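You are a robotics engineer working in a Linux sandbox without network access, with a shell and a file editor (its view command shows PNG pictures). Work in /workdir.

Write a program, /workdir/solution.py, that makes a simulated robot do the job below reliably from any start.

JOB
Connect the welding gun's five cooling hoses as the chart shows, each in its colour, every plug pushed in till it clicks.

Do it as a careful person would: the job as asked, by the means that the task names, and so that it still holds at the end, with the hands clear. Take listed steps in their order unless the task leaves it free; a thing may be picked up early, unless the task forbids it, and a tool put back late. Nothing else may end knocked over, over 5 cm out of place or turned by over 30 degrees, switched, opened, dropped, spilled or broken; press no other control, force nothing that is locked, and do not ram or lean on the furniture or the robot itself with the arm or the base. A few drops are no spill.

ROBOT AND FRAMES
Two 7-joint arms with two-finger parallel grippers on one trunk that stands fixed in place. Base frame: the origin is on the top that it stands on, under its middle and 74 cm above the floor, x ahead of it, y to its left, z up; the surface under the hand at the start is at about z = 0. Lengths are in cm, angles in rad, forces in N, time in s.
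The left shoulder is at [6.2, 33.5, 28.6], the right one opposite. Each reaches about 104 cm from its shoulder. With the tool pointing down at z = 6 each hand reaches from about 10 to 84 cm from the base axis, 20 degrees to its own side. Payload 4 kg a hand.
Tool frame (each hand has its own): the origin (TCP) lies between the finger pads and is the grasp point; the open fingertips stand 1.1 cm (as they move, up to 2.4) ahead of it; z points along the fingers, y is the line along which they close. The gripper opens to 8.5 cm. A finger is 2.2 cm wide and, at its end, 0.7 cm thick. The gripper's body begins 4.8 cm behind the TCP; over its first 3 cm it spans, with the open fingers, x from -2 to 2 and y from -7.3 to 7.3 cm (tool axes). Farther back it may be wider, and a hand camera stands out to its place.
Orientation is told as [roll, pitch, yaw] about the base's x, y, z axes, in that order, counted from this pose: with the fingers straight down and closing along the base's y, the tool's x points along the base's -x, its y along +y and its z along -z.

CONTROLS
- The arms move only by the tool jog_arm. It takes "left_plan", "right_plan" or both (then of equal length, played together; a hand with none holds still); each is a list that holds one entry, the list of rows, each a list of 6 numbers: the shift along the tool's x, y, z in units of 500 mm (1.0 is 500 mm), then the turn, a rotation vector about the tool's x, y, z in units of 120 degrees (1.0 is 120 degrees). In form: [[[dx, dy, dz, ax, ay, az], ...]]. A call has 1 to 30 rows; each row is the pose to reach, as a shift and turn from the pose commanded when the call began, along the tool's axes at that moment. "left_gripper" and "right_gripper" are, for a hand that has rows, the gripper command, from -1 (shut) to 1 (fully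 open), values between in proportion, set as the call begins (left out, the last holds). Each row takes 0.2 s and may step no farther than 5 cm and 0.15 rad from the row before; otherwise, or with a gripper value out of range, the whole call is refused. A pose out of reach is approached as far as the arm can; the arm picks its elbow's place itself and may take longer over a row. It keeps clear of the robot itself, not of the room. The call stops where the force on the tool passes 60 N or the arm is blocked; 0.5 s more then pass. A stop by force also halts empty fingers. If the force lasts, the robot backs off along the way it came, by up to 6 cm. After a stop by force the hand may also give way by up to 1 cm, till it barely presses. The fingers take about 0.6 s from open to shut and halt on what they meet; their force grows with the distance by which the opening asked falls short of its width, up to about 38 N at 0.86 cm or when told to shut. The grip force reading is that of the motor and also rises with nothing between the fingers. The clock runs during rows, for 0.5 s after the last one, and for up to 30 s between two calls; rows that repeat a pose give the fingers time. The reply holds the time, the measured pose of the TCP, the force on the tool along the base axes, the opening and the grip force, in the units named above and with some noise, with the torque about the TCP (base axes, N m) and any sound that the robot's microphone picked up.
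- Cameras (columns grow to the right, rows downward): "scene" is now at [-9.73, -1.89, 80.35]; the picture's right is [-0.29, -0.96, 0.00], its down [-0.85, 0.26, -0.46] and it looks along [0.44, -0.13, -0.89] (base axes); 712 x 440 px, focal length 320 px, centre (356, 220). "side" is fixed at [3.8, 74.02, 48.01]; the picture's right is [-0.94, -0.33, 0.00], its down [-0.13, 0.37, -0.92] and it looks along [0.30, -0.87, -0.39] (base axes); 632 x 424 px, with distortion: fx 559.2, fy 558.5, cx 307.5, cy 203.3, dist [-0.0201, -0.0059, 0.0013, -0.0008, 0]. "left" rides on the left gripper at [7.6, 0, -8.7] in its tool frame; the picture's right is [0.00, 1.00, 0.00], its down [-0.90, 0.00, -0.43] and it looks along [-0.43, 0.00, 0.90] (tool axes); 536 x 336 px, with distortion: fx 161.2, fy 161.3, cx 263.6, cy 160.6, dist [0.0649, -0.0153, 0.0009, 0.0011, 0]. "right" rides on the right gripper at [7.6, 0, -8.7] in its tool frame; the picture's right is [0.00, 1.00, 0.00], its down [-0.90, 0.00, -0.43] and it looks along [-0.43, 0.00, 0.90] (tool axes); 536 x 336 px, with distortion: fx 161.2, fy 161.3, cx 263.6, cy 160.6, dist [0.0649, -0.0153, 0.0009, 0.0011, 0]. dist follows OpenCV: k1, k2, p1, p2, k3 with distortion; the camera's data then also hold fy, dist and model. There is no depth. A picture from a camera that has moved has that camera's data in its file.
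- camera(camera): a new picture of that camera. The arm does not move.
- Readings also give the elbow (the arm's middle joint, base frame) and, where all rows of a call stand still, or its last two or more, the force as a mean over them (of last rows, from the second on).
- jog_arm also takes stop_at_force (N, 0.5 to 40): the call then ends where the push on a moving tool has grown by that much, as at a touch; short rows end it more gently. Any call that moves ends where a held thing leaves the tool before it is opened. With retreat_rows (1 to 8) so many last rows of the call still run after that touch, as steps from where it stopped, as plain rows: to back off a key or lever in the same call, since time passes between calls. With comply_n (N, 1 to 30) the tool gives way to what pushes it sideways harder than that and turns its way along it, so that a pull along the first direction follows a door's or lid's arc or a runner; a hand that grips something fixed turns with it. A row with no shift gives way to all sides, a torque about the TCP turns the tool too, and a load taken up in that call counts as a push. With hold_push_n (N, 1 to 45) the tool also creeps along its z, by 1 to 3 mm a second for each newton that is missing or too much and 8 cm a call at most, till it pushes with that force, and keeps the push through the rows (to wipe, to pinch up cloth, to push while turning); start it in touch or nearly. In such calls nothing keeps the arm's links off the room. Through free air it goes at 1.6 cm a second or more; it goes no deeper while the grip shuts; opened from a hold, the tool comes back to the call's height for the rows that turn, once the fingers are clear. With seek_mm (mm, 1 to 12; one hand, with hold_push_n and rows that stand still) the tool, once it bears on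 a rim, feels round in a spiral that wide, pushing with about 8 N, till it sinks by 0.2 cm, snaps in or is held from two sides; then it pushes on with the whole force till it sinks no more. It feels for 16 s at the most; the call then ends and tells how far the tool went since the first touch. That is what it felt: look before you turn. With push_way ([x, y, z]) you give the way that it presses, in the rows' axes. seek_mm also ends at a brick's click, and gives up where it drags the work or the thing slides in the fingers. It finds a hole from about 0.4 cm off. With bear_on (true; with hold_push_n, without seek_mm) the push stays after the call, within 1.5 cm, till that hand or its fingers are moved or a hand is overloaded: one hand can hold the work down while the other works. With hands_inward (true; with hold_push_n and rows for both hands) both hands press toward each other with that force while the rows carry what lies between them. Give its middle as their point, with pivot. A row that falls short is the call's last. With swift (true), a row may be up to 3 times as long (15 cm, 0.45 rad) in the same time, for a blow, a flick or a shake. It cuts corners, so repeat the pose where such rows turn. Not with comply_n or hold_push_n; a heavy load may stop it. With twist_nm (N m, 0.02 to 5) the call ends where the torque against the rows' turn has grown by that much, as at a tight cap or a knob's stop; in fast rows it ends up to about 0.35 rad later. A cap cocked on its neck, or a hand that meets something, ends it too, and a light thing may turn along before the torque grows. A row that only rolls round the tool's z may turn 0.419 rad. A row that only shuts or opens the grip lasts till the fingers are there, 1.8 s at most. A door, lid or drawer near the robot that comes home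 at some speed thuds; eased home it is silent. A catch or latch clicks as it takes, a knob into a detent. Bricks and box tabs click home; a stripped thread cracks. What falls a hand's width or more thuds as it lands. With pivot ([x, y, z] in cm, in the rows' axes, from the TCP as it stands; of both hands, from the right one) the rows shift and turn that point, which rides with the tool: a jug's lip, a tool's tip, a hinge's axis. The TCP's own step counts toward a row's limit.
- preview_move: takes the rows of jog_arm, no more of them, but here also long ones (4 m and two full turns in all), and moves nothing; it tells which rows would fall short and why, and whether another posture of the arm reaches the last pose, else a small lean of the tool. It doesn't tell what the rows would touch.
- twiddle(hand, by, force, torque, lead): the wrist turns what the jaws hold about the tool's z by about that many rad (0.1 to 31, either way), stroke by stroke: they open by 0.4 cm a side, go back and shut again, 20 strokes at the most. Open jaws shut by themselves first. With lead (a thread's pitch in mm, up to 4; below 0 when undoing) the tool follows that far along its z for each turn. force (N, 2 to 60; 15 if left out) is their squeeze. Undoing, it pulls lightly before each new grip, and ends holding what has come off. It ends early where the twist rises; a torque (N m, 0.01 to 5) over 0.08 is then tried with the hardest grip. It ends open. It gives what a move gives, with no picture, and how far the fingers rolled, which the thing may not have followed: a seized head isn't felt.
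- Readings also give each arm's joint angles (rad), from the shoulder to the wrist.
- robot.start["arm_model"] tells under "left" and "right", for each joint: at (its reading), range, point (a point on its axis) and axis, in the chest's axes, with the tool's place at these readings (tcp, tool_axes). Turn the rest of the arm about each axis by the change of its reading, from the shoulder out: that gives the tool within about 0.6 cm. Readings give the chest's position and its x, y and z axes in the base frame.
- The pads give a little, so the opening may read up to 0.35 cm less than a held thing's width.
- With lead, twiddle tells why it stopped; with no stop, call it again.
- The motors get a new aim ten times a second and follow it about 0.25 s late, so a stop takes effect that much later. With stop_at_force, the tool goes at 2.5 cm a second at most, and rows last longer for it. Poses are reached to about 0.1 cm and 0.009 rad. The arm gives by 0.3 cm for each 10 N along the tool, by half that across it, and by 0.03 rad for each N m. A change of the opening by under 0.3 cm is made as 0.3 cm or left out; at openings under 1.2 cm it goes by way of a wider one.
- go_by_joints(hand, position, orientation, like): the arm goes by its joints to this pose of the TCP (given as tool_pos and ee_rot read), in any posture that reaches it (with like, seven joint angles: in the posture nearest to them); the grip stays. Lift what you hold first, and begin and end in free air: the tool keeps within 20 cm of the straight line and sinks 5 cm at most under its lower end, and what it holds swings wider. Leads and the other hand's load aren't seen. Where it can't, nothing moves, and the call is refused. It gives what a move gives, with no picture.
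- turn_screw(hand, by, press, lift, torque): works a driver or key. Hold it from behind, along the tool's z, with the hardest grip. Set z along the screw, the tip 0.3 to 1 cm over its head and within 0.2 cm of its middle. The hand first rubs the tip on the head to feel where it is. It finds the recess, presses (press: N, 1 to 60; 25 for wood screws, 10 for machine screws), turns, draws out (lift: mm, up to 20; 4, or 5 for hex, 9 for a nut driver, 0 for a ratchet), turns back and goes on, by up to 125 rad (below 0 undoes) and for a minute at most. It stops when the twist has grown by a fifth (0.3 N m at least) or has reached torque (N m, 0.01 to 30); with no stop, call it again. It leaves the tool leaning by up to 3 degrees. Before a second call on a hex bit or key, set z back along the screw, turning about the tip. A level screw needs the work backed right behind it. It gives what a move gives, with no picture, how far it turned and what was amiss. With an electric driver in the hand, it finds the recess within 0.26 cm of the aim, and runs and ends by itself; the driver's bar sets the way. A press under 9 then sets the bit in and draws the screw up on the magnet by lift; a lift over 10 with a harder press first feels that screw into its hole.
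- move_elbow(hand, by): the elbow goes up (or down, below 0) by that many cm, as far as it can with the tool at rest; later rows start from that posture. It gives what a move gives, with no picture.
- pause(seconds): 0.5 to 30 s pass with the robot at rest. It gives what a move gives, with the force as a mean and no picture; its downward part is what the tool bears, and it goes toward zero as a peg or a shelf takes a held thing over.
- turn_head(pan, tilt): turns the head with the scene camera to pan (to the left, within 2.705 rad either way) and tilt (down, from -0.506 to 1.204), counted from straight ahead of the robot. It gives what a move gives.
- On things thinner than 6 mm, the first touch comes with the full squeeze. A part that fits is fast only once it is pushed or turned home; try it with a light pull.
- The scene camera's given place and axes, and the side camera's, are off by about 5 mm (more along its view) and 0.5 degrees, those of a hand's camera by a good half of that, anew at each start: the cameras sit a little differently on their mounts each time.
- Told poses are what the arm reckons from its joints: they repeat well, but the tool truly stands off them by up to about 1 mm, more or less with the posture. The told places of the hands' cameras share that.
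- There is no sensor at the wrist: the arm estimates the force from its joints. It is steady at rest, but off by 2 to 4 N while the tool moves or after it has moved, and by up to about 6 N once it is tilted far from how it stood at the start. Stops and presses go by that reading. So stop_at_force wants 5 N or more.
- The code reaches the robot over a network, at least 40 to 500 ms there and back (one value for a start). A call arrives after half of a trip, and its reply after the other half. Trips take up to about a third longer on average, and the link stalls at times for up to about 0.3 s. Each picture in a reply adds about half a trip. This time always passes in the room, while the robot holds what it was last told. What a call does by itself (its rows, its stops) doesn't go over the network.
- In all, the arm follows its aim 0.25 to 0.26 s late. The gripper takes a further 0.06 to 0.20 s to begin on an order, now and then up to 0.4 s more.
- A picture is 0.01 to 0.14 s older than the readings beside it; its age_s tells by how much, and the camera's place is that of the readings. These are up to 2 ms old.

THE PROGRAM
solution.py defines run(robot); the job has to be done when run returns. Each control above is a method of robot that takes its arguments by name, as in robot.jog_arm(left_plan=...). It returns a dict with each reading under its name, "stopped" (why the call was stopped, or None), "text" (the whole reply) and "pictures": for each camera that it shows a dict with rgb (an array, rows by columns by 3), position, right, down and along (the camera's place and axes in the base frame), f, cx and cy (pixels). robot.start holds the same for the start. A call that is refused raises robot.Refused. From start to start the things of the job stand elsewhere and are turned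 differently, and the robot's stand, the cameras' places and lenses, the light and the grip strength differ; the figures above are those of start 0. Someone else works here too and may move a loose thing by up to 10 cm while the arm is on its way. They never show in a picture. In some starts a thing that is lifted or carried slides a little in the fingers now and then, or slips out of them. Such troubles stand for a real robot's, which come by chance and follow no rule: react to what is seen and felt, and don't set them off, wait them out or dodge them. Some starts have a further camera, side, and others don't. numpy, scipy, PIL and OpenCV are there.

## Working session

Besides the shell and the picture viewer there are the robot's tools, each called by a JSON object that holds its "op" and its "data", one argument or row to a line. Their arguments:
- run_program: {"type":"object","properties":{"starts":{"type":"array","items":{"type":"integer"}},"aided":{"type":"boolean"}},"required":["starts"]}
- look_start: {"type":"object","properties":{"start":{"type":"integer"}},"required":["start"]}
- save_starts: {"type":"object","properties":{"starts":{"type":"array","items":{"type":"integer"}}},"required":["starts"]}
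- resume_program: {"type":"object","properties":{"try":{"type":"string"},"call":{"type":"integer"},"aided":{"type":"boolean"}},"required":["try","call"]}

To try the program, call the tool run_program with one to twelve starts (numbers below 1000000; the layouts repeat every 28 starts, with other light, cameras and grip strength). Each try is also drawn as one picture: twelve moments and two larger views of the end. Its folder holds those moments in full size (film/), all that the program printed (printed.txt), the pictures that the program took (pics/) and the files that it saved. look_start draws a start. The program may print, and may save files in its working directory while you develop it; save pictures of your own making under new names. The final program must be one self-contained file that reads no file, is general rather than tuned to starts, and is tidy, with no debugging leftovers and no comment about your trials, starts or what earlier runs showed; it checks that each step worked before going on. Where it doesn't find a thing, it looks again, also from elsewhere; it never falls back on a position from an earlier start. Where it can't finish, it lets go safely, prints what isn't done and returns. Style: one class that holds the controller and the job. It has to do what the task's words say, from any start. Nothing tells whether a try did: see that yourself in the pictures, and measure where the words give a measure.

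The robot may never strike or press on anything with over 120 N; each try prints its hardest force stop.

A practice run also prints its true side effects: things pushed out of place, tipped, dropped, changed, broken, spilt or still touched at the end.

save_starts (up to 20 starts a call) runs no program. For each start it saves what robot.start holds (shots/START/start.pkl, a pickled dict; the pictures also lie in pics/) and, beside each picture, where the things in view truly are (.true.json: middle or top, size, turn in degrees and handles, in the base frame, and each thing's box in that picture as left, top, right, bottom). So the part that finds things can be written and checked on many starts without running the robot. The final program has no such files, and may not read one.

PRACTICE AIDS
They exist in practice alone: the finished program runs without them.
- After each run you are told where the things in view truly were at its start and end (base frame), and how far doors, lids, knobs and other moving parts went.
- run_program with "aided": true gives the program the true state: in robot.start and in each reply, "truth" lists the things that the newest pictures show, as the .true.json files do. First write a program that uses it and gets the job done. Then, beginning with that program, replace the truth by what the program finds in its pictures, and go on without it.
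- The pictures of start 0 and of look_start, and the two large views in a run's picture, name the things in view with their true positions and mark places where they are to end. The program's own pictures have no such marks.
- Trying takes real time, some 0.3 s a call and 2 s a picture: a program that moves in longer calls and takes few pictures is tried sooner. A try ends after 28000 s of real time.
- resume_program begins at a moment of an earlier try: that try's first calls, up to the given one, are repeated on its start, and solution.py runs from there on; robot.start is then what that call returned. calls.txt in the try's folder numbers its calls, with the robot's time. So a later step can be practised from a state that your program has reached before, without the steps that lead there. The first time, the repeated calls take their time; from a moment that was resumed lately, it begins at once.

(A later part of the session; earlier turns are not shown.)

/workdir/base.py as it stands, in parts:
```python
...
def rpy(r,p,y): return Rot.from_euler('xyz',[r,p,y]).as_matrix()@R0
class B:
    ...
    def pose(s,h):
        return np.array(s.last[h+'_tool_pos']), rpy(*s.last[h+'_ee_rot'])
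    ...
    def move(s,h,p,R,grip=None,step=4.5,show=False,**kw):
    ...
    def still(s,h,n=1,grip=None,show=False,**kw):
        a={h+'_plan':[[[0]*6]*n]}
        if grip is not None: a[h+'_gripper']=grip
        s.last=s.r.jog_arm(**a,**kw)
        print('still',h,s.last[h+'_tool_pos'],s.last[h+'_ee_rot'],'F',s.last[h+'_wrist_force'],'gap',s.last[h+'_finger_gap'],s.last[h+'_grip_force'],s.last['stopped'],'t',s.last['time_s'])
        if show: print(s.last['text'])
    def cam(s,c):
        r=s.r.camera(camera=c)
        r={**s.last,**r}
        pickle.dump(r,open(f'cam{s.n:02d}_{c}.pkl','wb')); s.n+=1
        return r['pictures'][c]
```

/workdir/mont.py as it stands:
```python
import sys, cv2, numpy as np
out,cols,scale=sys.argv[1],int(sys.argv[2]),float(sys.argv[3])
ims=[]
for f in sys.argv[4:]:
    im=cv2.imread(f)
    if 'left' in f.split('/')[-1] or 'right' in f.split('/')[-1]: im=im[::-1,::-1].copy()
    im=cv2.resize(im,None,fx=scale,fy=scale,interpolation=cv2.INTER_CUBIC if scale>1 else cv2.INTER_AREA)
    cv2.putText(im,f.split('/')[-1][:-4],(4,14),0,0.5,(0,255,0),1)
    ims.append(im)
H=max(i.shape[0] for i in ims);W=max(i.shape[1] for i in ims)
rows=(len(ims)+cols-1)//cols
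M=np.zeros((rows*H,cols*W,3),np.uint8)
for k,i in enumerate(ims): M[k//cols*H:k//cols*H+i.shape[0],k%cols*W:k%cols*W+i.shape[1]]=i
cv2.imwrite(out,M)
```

View /workdir/v/a.png

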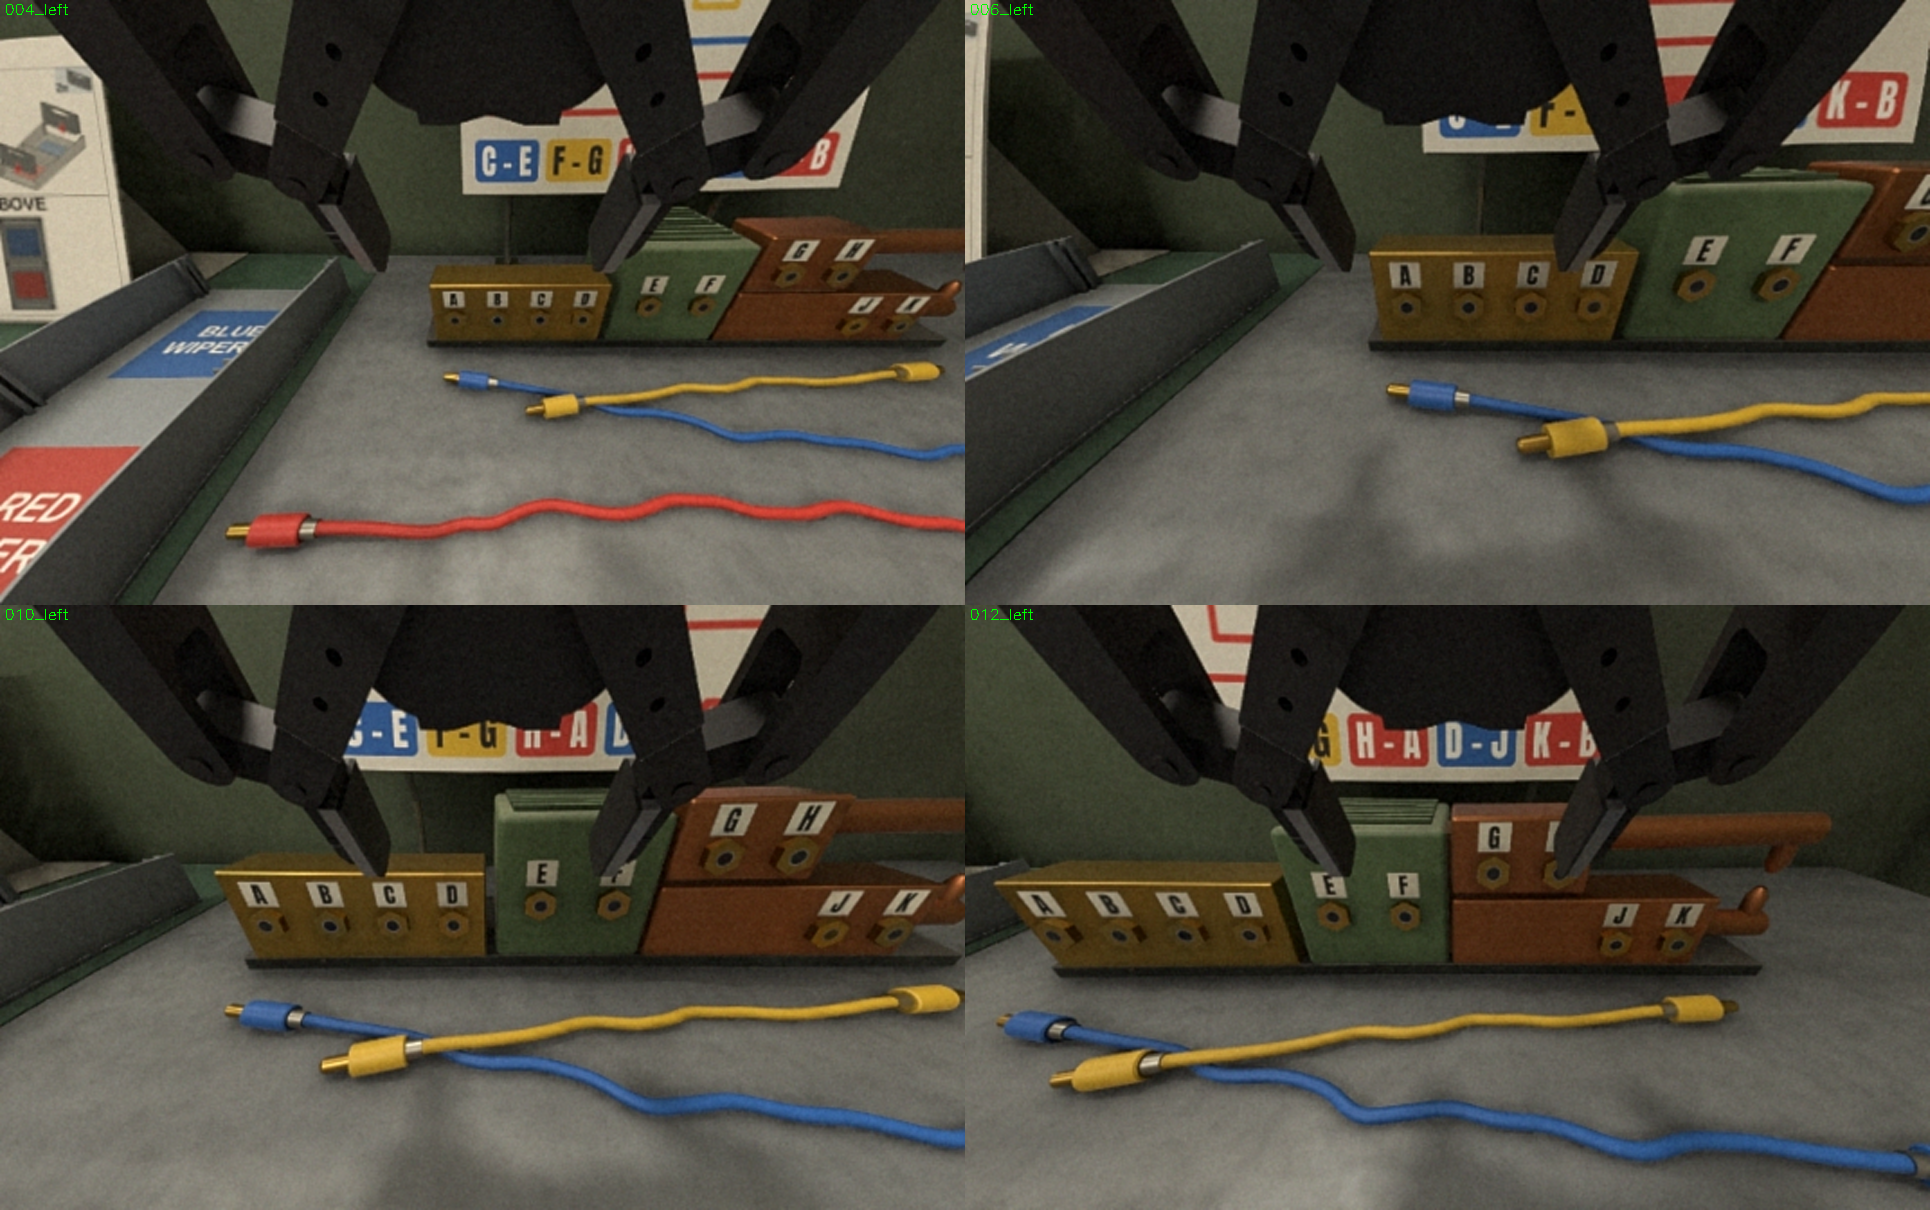

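View /workdir/v/b.png

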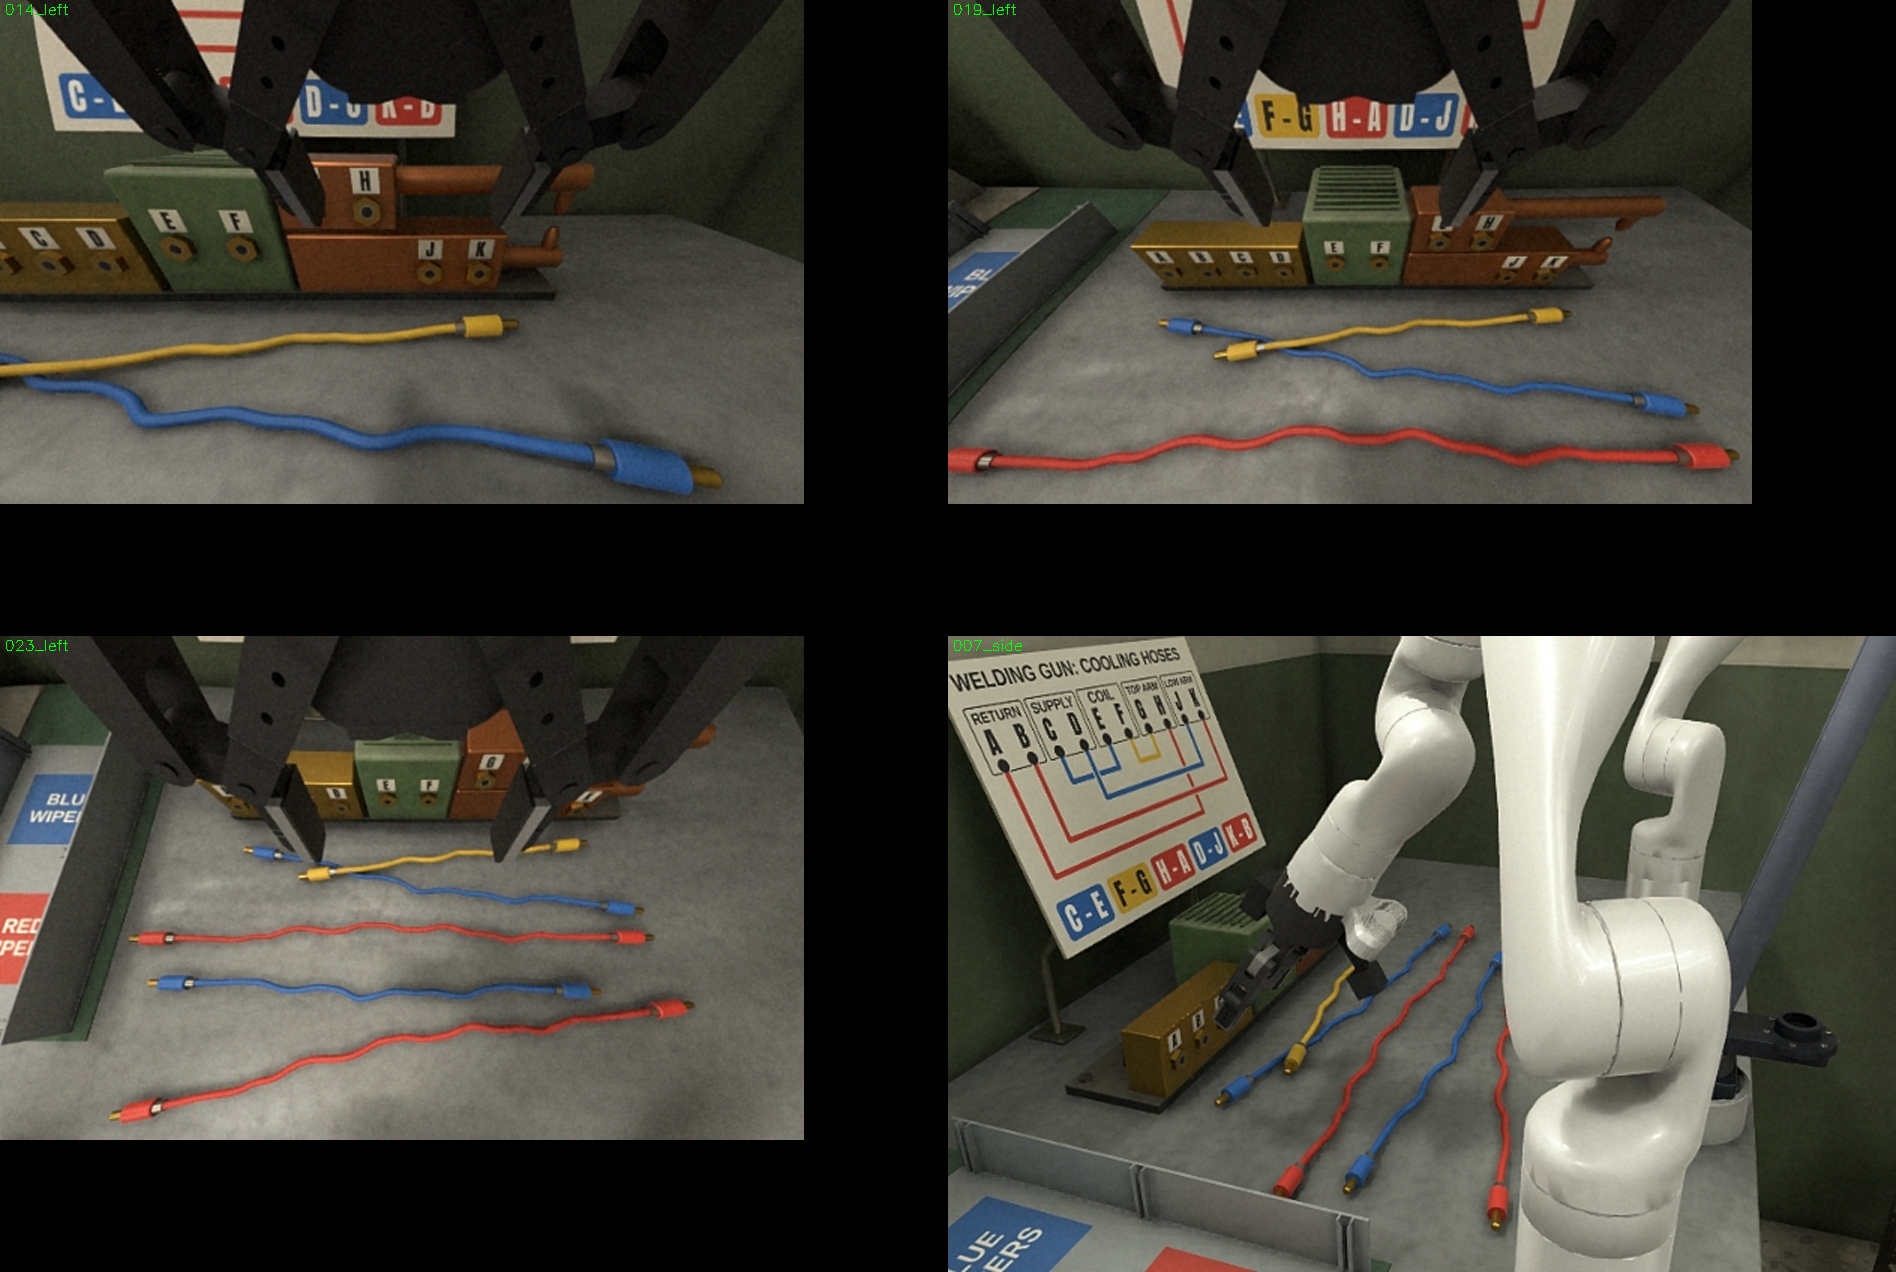

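```bash
cd /workdir; cat > geo.py <<'E'
import json, numpy as np, cv2
def load(f):
    c=json.load(open(f+'.json')); c['rgb']=cv2.imread(f+'.png')[:,:,::-1].copy(); return c
def proj(c,P):
    P=np.asarray(P,float); d=P-np.array(c['position'])
    z=d@np.array(c['along']); x=d@np.array(c['right'])/z; y=d@np.array(c['down'])/z
    k=c.get('dist',[0]*5); r2=x*x+y*y; q=1+k[0]*r2+k[1]*r2*r2+k[4]*r2**3
    xd=x*q+2*k[2]*x*y+k[3]*(r2+2*x*x); yd=y*q+k[2]*(r2+2*y*y)+2*k[3]*x*y
    return np.stack([c['f']*xd+c['cx'],c.get('fy',c['f'])*yd+c['cy']],-1)
E
python3 -c "
from geo import *
ims=[]
for n in ['004','006','010','012','014']:
    c=load(f'runs/004_start0/pics/{n}_left')
    Y,Z=np.meshgrid(np.arange(18,-34,-0.03),np.arange(13,2,-0.03))
    uv=proj(c,np.stack([Y*0+49.5,Y,Z],-1)).astype(np.float32)
    ims.append(cv2.remap(c['rgb'],uv[...,0],uv[...,1],cv2.INTER_CUBIC)[:,:,::-1])
cv2.imwrite('v/a.png',np.clip(np.vstack(ims[1:])*1.5,0,255).astype(np.uint8))
"
```

```text
(no output)
```

View /workdir/v/a.png

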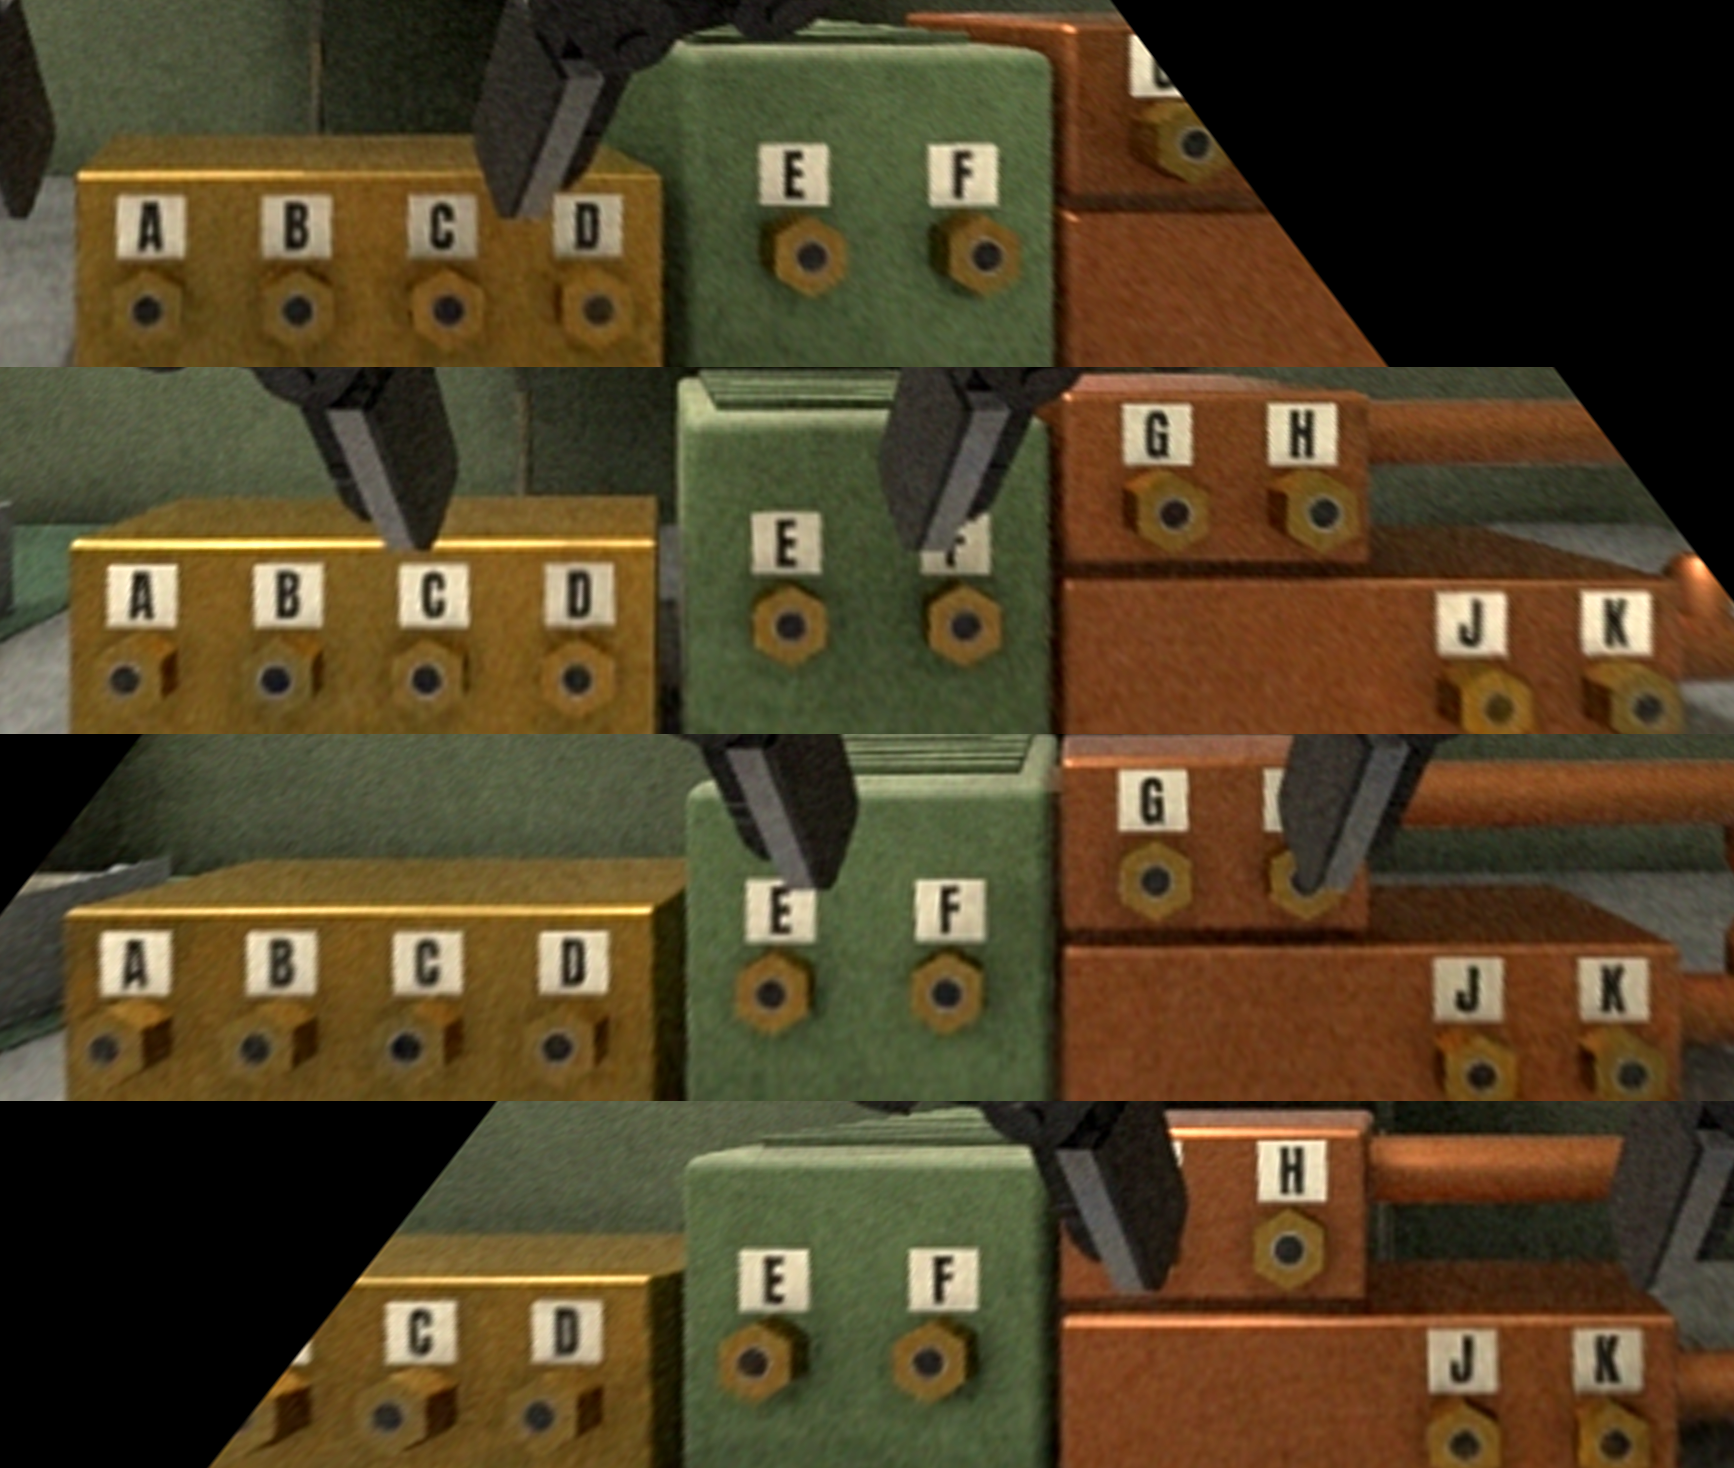

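```bash
cd /workdir; cat > ba0.py <<'E'
from geo import *
from scipy.optimize import least_squares
from scipy.spatial.transform import Rotation as Rot
L={'A':(13.6,6.1),'B':(9.2,6.1),'C':(4.9,6.1),'D':(0.6,6.1),'E':(-5.6,7.7),'F':(-10.7,7.7),'G':(-16.7,11),'H':(-21,11),'J':(-26.1,5.3),'K':(-30.4,5.3)}
def patch(c,P,half=2.0,res=0.05):
    g=np.arange(-half,half+res/2,res); U,V=np.meshgrid(g,g)
    uv=proj(c,np.stack([U*0+P[0],P[1]-U,P[2]-V],-1)).astype(np.float32)
    if uv.min()<0 or uv[...,0].max()>535 or uv[...,1].max()>335: return None,g
    return cv2.remap(c['rgb'].astype(np.float32),uv[...,0],uv[...,1],cv2.INTER_CUBIC),g
def peak(s):
    j,i=np.unravel_index(s.argmax(),s.shape)
    if min(i,j)==0 or i==s.shape[1]-1 or j==s.shape[0]-1: return None
    dx=(s[j,i-1]-s[j,i+1])/(2*(s[j,i-1]-2*s[j,i]+s[j,i+1])); dy=(s[j-1,i]-s[j+1,i])/(2*(s[j-1,i]-2*s[j,i]+s[j+1,i]))
    return i+dx-(s.shape[1]-1)/2,j+dy-(s.shape[0]-1)/2,s[j,i]
def find_label(c,P):
    im,g=patch(c,P)
    if im is None: return None
    b=im[...,2]
    t=np.arange(-1.3,1.31,0.05); U,V=np.meshgrid(t,t)
    T=cv2.GaussianBlur(((abs(U)<1.03)&(abs(V)<0.88)).astype(np.float32),(0,0),2)
    M=(~((abs(U)<0.55)&(abs(V)<0.72))).astype(np.float32)
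    s=cv2.matchTemplate(b,T,cv2.TM_CCOEFF_NORMED,mask=M); p=peak(s)
    if p is None or p[2]<0.88: return None
    return proj(c,[P[0],P[1]-p[0]*0.05,P[2]-p[1]*0.05])
def find_hole(c,P):
    im,g=patch(c,P,1.3)
    if im is None: return None
    b=im[...,0]-im[...,2]
    t=np.arange(-0.8,0.81,0.05); U,V=np.meshgrid(t,t)
    T=cv2.GaussianBlur((np.hypot(U,V)>0.5).astype(np.float32),(0,0),2)
    s=cv2.matchTemplate(b,T,cv2.TM_CCOEFF_NORMED); p=peak(s)
    if p is None or p[2]<0.85: return None
    return proj(c,[P[0],P[1]-p[0]*0.05,P[2]-p[1]*0.05])
cams=[load(f'runs/004_start0/pics/{n}_left') for n in ['004','006','010','012','014','016','019','021','023']]
obs=[]; P0=[]
for k,(n,(y,z)) in enumerate(L.items()):
    P0+= [[49.5,y,z],[48.6,y,z-2.2]]
    for i,c in enumerate(cams):
        u=find_label(c,P0[-2]); 
        if u is not None: obs.append((i,2*k,u))
        u=find_hole(c,P0[-1])
        if u is not None: obs.append((i,2*k+1,u))
P0=np.array(P0)
def corr(c,e):
    A=np.array([c['right'],c['down'],c['along']]).T; A2=A@Rot.from_rotvec(e[:3]).as_matrix()
    return {**c,'right':A2[:,0],'down':A2[:,1],'along':A2[:,2],'position':np.array(c['position'])+A@e[3:]}
def res(x):
    P=x[6:].reshape(-1,3); cs=[corr(c,x[:6]) for c in cams]
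    return np.concatenate([(proj(cs[i],P[k])-u)/0.2 for i,k,u in obs]+[x[:3]/0.005,x[3:6]/0.25,(P-P0).ravel()/5])
r=least_squares(res,np.r_[np.zeros(6),P0.ravel()],loss='soft_l1')
print(len(obs),r.x[:6].round(4),np.std(r.fun[:2*len(obs)])*0.2)
P=r.x[6:].reshape(-1,2,3)
for k,n in enumerate(L): print(n,P[k,0].round(2),P[k,1].round(2),(P[k,1]-P[k,0]).round(2),sum(o[1]==2*k for o in obs),sum(o[1]==2*k+1 for o in obs))
print(np.sqrt(np.diag(np.linalg.inv(r.jac.T@r.jac)))[:12].round(4))
E
python3 ba0.py
```

```text
130 [-0.0025 -0.0016  0.0021  0.0517  0.1138 -0.3835] 0.21129353793571057
A [48.98 13.48  6.68] [48.37 13.47  4.5 ] [-0.61 -0.01 -2.18] 6 7
B [48.97  9.17  6.69] [48.36  9.17  4.5 ] [-0.61 -0.   -2.18] 6 7
C [48.96  4.86  6.69] [48.35  4.86  4.5 ] [-0.61 -0.   -2.18] 6 8
D [48.98  0.57  6.68] [48.36  0.56  4.49] [-0.62 -0.01 -2.18] 9 9
E [48.95 -5.53  8.18] [48.36 -5.54  6.01] [-0.59 -0.01 -2.17] 8 5
F [ 48.93 -10.53   8.2 ] [ 48.34 -10.54   6.02] [-0.59 -0.01 -2.18] 7 5
G [ 49.   -16.54  11.37] [ 48.37 -16.53   9.19] [-0.63  0.01 -2.17] 5 7
H [ 48.94 -20.81  11.36] [ 48.34 -20.81   9.2 ] [-0.6   0.   -2.16] 6 6
J [ 48.95 -25.83   5.75] [ 48.35 -25.83   3.61] [-0.61  0.   -2.15] 7 5
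K [ 48.94 -30.11   5.78] [ 48.42 -30.22   3.56] [-0.52 -0.1  -2.21] 7 4
[0.0015 0.0005 0.0003 0.2483 0.0503 0.0378 0.0445 0.2496 0.0419 0.047
 0.2499 0.0441]
```

```bash
cd /workdir; cat base.py > solution.py; cat >> solution.py <<'E'
def run(robot):
    b=B(robot)
    b.move('right',[30,-45,35],rpy(0,0,0))
    th=0.3
    yaw=np.radians(86); a=np.array([np.cos(yaw),np.sin(yaw),0])
    c=np.array([27.2,19.6,0.8])-0.4*a
    R=rpy(0,-th,yaw); D=1.85
    b.move('left',c-R[:,2]*D+[0,0,10],R,grip=-0.1)
    b.cam('left')
    b.move('left',c-R[:,2]*D+[0,0,3],R)
    b.cam('left')
    b.move('left',c-R[:,2]*D,R,step=1)
    b.cam('left')
    b.still('left',3,grip=-1,show=True)
    b.cam('left');b.cam('side')
    b.move('left',c-R[:,2]*D+[0,0,8],R,step=2)
    b.cam('left');b.cam('side')
    R=rpy(0,-th,0)
    port=np.array([48.35,4.86,4.5])
    g=port-[3.0,0,0]-R[:,2]*D
    b.move('left',g+[-6,0,5],R,step=3)
    b.cam('left');b.cam('side')
    b.move('left',g+[-1,0,0],R,step=2)
    b.cam('left');b.cam('side')
    for k in range(16):
        b.last=robot.jog_arm(left_plan=[[list(R.T@[0.2,0,0]/50)+[0,0,0]]*3])
        print(k,b.last['left_tool_pos'],b.last['left_ee_rot'],b.last['left_wrist_force'],b.last['left_torque'],b.last['stopped'],[x for x in b.last if 'sound' in x or 'hear' in x], b.last['text'].split('\n')[-1])
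        if k%4==3: b.cam('left')
        if b.last['left_wrist_force'][0]<-30 or b.last['left_wrist_force'][0]>30: break
    b.cam('side')
    b.still('left',3,grip=-0.3,show=True)
    p,R=b.pose('left')
    b.move('left',p+[-2,0,8],R,step=2)
    b.cam('left');b.cam('side');b.cam('scene')
E
```

```text
(no output)
```

{"op": "run_program", "data": {
  "starts": [0],
  "aided": true
}}

```text
start 0: the program ran to its end; ended at 42 s after 45 calls; force stops 0; side effects: none; picture: runs/005_start0/film.png
truly, at the start (base frame, cm): blue cooling hose middle [26.1, -4.2, 0.4]; blue hose plug middle [27.2, 19.6, 0.8], turned 176.0 degrees; blue hose plug middle [26.2, -28.1, 0.8], turned 2.0 degrees; blue cooling hose middle [39.5, -11.6, 0.4]; blue hose plug middle [44.0, 11.8, 0.8], turned 170.0 degrees; blue hose plug middle [36.2, -35.3, 0.8], turned -9.0 degrees; yellow cooling hose middle [43.4, -12.9, 0.6]; yellow hose plug middle [40.9, 4.3, 0.9], turned 25.0 degrees; yellow hose plug middle [45.2, -30.2, 0.8], turned -174.0 degrees; red cooling hose middle [20.1, -9.1, 0.4]; red hose plug middle [14.7, 19.9, 0.8], turned 14.0 degrees; red hose plug middle [24.5, -38.1, 0.8], turned 11.0 degrees; red cooling hose middle [32.9, -6.3, 0.4]; red hose plug middle [32.4, 23.1, 0.8], turned 4.0 degrees; red hose plug middle [32.5, -35.7, 0.8], turned 1.0 degrees
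truly, at the end (base frame, cm): blue cooling hose middle [30.3, -7.5, 1.6]; blue hose plug middle [47.0, 4.9, 4.5], turned -130.0 degrees; blue hose plug middle [25.4, -29.2, 0.8], turned 2.0 degrees; blue cooling hose middle [39.5, -11.6, 0.4]; blue hose plug middle [44.0, 11.8, 0.8], turned 170.0 degrees; blue hose plug middle [36.2, -35.3, 0.8], turned -9.0 degrees; yellow cooling hose middle [43.4, -12.9, 0.6]; yellow hose plug middle [40.9, 4.3, 0.9], turned 25.0 degrees; yellow hose plug middle [45.2, -30.2, 0.8], turned -174.0 degrees; red cooling hose middle [20.0, -9.1, 0.4]; red hose plug middle [14.7, 19.9, 0.8], turned 13.0 degrees; red hose plug middle [24.5, -38.1, 0.8], turned 12.0 degrees; red cooling hose middle [32.9, -6.3, 0.4]; red hose plug middle [32.4, 23.1, 0.8], turned 4.0 degrees; red hose plug middle [32.5, -35.7, 0.8], turned 1.0 degrees; wiper caddy middle [41.5, 39.0, 3.0], turned -90.0 degrees
.293, 1.091]
5 [44.97, 4.76, 6.18] [0.002, -0.3, 0.005] [-1.3, -1.1, -0.5] [0.28, -0.34, 0.04] None [] head pan, tilt: [-0.293, 1.091]
6 [45.02, 4.81, 6.2] [0.002, -0.299, 0.004] [-7.4, -0.8, 0.9] [0.27, -0.55, 0.05] None [] head pan, tilt: [-0.293, 1.091]
7 [45.11, 4.86, 6.3] [0.004, -0.299, 0.004] [-7.1, 0.3, 1.6] [0.21, -0.46, 0.01] None [] head pan, tilt: [-0.293, 1.091]
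8 [45.13, 4.86, 6.32] [0.003, -0.297, 0.002] [-10.8, 0.6, 3.5] [0.22, -0.45, 0.02] None [] head pan, tilt: [-0.293, 1.091]
9 [45.48, 4.85, 6.32] [0.003, -0.297, 0.004] [-9.8, 0.4, 4.4] [0.14, -0.43, 0.03] None [] head pan, tilt: [-0.293, 1.091]
10 [45.86, 4.85, 6.31] [0.001, -0.3, 0.005] [-5.3, 1.2, 2.3] [0.04, -0.36, 0.05] None [] head pan, tilt: [-0.293, 1.091]
11 [45.91, 4.85, 6.32] [0.003, -0.298, 0.005] [-7.7, 0.9, 3.7] [0.21, -0.32, 0.11] None [] head pan, tilt: [-0.293, 1.091]
12 [45.97, 4.87, 6.32] [0.004, -0.297, 0.002] [-11.0, 0.3, 3.8] [0.26, -0.44, 0.12] None [] head pan, tilt: [-0.293, 1.091]
13 [46.04, 4.85, 6.33] [0.005, -0.293, 0.003] [-13.1, 2.2, 5.1] [0.23, -0.28, 0.14] None [] head pan, tilt: [-0.293, 1.091]
14 [46.08, 4.86, 6.34] [0.005, -0.292, 0.004] [-14.7, 2.0, 5.1] [0.22, -0.23, 0.14] None [] head pan, tilt: [-0.293, 1.091]
15 [46.14, 4.85, 6.35] [0.007, -0.29, 0.004] [-17.8, 2.9, 6.3] [0.25, -0.23, 0.17] None [] head pan, tilt: [-0.293, 1.091]
still left [46.17, 4.83, 6.35] [0.007, -0.29, 0.004] F [-2.1, -0.3, 1.1] gap 2.96 0.0 None t 39.6
time_s: 39.6
left_tool_pos: [46.17, 4.83, 6.35]
left_ee_rot: [0.007, -0.29, 0.004]
left_wrist_force: [-2.1, -0.3, 1.1]
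left_mean force: [-2.63, -0.19, 0.81]
left_torque: [0.14, -0.33, 0.03]
left_finger_gap: 2.96
left_grip_force: 0.0
left_joint angles: [0.504, 0.674, -0.332, 1.913, 0.88, 0.538, 1.63]
left_elbow: [29.09, 20.9, 61.6]
right_tool_pos: [29.96, -45.0, 34.99]
right_ee_rot: [-0.002, 0.0, 0.002]
right_wrist_force: [-1.5, 0.9, -0.9]
right_mean force: [-1.46, 0.97, -0.92]
right_torque: [-0.03, -0.31, 0.04]
right_finger_gap: 8.52
right_grip_force: 0.0
right_joint angles: [1.072, -0.424, 1.047, 1.841, 0.367, 1.524, 3.061]
right_elbow: [-1.3, -48.2, 67.19]
left joints allow a turn about the tool's z of: [1.745, -6.283]
chest position: [-0.0, -0.0, 28.57]
chest axes: [[1.0, 0.0, 0.0], [0.0, 1.0, 0.0], [0.0, 0.0, 1.0]]
head pan, tilt: [-0.293, 1.091]
move left [44.17  4.83 14.35] -> [44.89, 4.9, 14.23] [0.003, -0.298, 0.005] F [-0.9, -2.1, -0.1] gap 2.96 None pics [] t 41.2 q [0.421, 0.52, -0.473, 1.881, 0.724, 0.712, 1.78]
```

```bash
ls /workdir/runs/005_start0/pics/*.png | xargs -n1 basename | tr '\n' ' '
```

```text
000_left.png 000_right.png 000_scene.png 000_side.png 004_left.png 006_left.png 008_left.png 010_left.png 011_side.png 014_left.png 015_side.png 017_left.png 018_side.png 021_left.png 022_side.png 028_left.png 033_left.png 039_left.png 045_left.png 047_side.png 050_left.png 051_side.png 052_scene.png 
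```

```bash
cd /workdir; P=runs/005_start0/pics; grep -v '^right\|^left\|^chest\|^head' $P/../printed.txt | cut -c1-190| head -20; python3 mont.py v/a.png 3 1.2 $P/004_left.png $P/006_left.png $P/008_left.png $P/010_left.png $P/014_left.png $P/017_left.png $P/021_left.png $P/045_left.png $P/050_left.png;  python3 mont.py v/b.png 3 1 $P/011_side.png $P/015_side.png $P/018_side.png $P/047_side.png $P/051_side.png $P/052_scene.png
```

```text
move right [ 30 -45  35] -> [29.97, -44.99, 35.0] [0.002, 0.0, 0.002] F [-1.6, 1.0, -0.7] gap 8.52 None pics [] t 2.2 q [1.073, -0.426, 1.051, 1.841, 0.365, 1.525, 3.061]
move left [27.13 18.66 12.57] -> [27.07, 18.71, 12.57] [0.001, -0.3, 1.499] F [0.3, -0.8, 1.3] gap 3.88 None pics [] t 5.3 q [0.756, 0.339, -0.115, 2.22, 0.333, 0.833, 0.517]
move left [27.13 18.66  5.57] -> [27.15, 18.6, 5.57] [0.003, -0.302, 1.499] F [0.0, -1.7, 2.4] gap 3.88 None pics [] t 6.4 q [0.803, 0.532, -0.059, 2.285, 0.438, 0.592, 0.387]
move left [27.13 18.66  2.57] -> [27.19, 18.66, 2.56] [-0.005, -0.3, 1.502] F [-0.9, -2.1, 2.1] gap 3.88 None pics [] t 8.0 q [0.845, 0.62, -0.007, 2.307, 0.494, 0.476, 0.319]
still left [27.18, 18.6, 2.64] [-0.005, -0.299, 1.502] F [-1.2, -2.3, 3.0] gap 1.56 38.0 None t 9.8
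time_s: 9.8
move left [27.13 18.66 10.57] -> [27.1, 18.75, 10.51] [0.002, -0.299, 1.505] F [-1.5, -1.6, -1.0] gap 1.56 None pics [] t 11.6 q [0.75, 0.391, -0.119, 2.244, 0.367, 0.763, 0.473]
move left [38.8   4.86 11.27] -> [38.86, 4.88, 11.27] [-0.002, -0.302, -0.004] F [-2.7, -0.3, 0.0] gap 1.56 None pics [] t 15.1 q [0.586, 0.49, -0.379, 2.058, 0.812, 0.581, 1.559]
move left [43.8   4.86  6.27] -> [43.76, 4.81, 6.24] [0.0, -0.3, 0.007] F [-2.7, -1.5, -1.1] gap 1.56 None pics [] t 16.8 q [0.572, 0.642, -0.29, 1.986, 0.92, 0.49, 1.532]
0 [43.97, 4.86, 6.23] [0.002, -0.3, 0.005] [-0.8, -1.4, 2.1] [0.28, -0.11, 0.1] None [] head pan, tilt: [-0.293, 1.091]
1 [44.18, 4.82, 6.22] [0.002, -0.3, 0.005] [-1.4, -1.3, 1.5] [0.26, -0.2, 0.06] None [] head pan, tilt: [-0.293, 1.091]
2 [44.36, 4.85, 6.23] [0.002, -0.3, 0.005] [-0.7, -0.3, -0.2] [0.14, -0.15, -0.03] None [] head pan, tilt: [-0.293, 1.091]
3 [44.54, 4.81, 6.21] [0.002, -0.3, 0.005] [-2.0, -1.2, -0.2] [0.29, -0.36, 0.0] None [] head pan, tilt: [-0.293, 1.091]
4 [44.77, 4.81, 6.2] [0.002, -0.3, 0.005] [-2.9, -1.9, -0.2] [0.37, -0.52, 0.01] None [] head pan, tilt: [-0.293, 1.091]
5 [44.97, 4.76, 6.18] [0.002, -0.3, 0.005] [-1.3, -1.1, -0.5] [0.28, -0.34, 0.04] None [] head pan, tilt: [-0.293, 1.091]
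6 [45.02, 4.81, 6.2] [0.002, -0.299, 0.004] [-7.4, -0.8, 0.9] [0.27, -0.55, 0.05] None [] head pan, tilt: [-0.293, 1.091]
7 [45.11, 4.86, 6.3] [0.004, -0.299, 0.004] [-7.1, 0.3, 1.6] [0.21, -0.46, 0.01] None [] head pan, tilt: [-0.293, 1.091]
8 [45.13, 4.86, 6.32] [0.003, -0.297, 0.002] [-10.8, 0.6, 3.5] [0.22, -0.45, 0.02] None [] head pan, tilt: [-0.293, 1.091]
9 [45.48, 4.85, 6.32] [0.003, -0.297, 0.004] [-9.8, 0.4, 4.4] [0.14, -0.43, 0.03] None [] head pan, tilt: [-0.293, 1.091]
10 [45.86, 4.85, 6.31] [0.001, -0.3, 0.005] [-5.3, 1.2, 2.3] [0.04, -0.36, 0.05] None [] head pan, tilt: [-0.293, 1.091]
```

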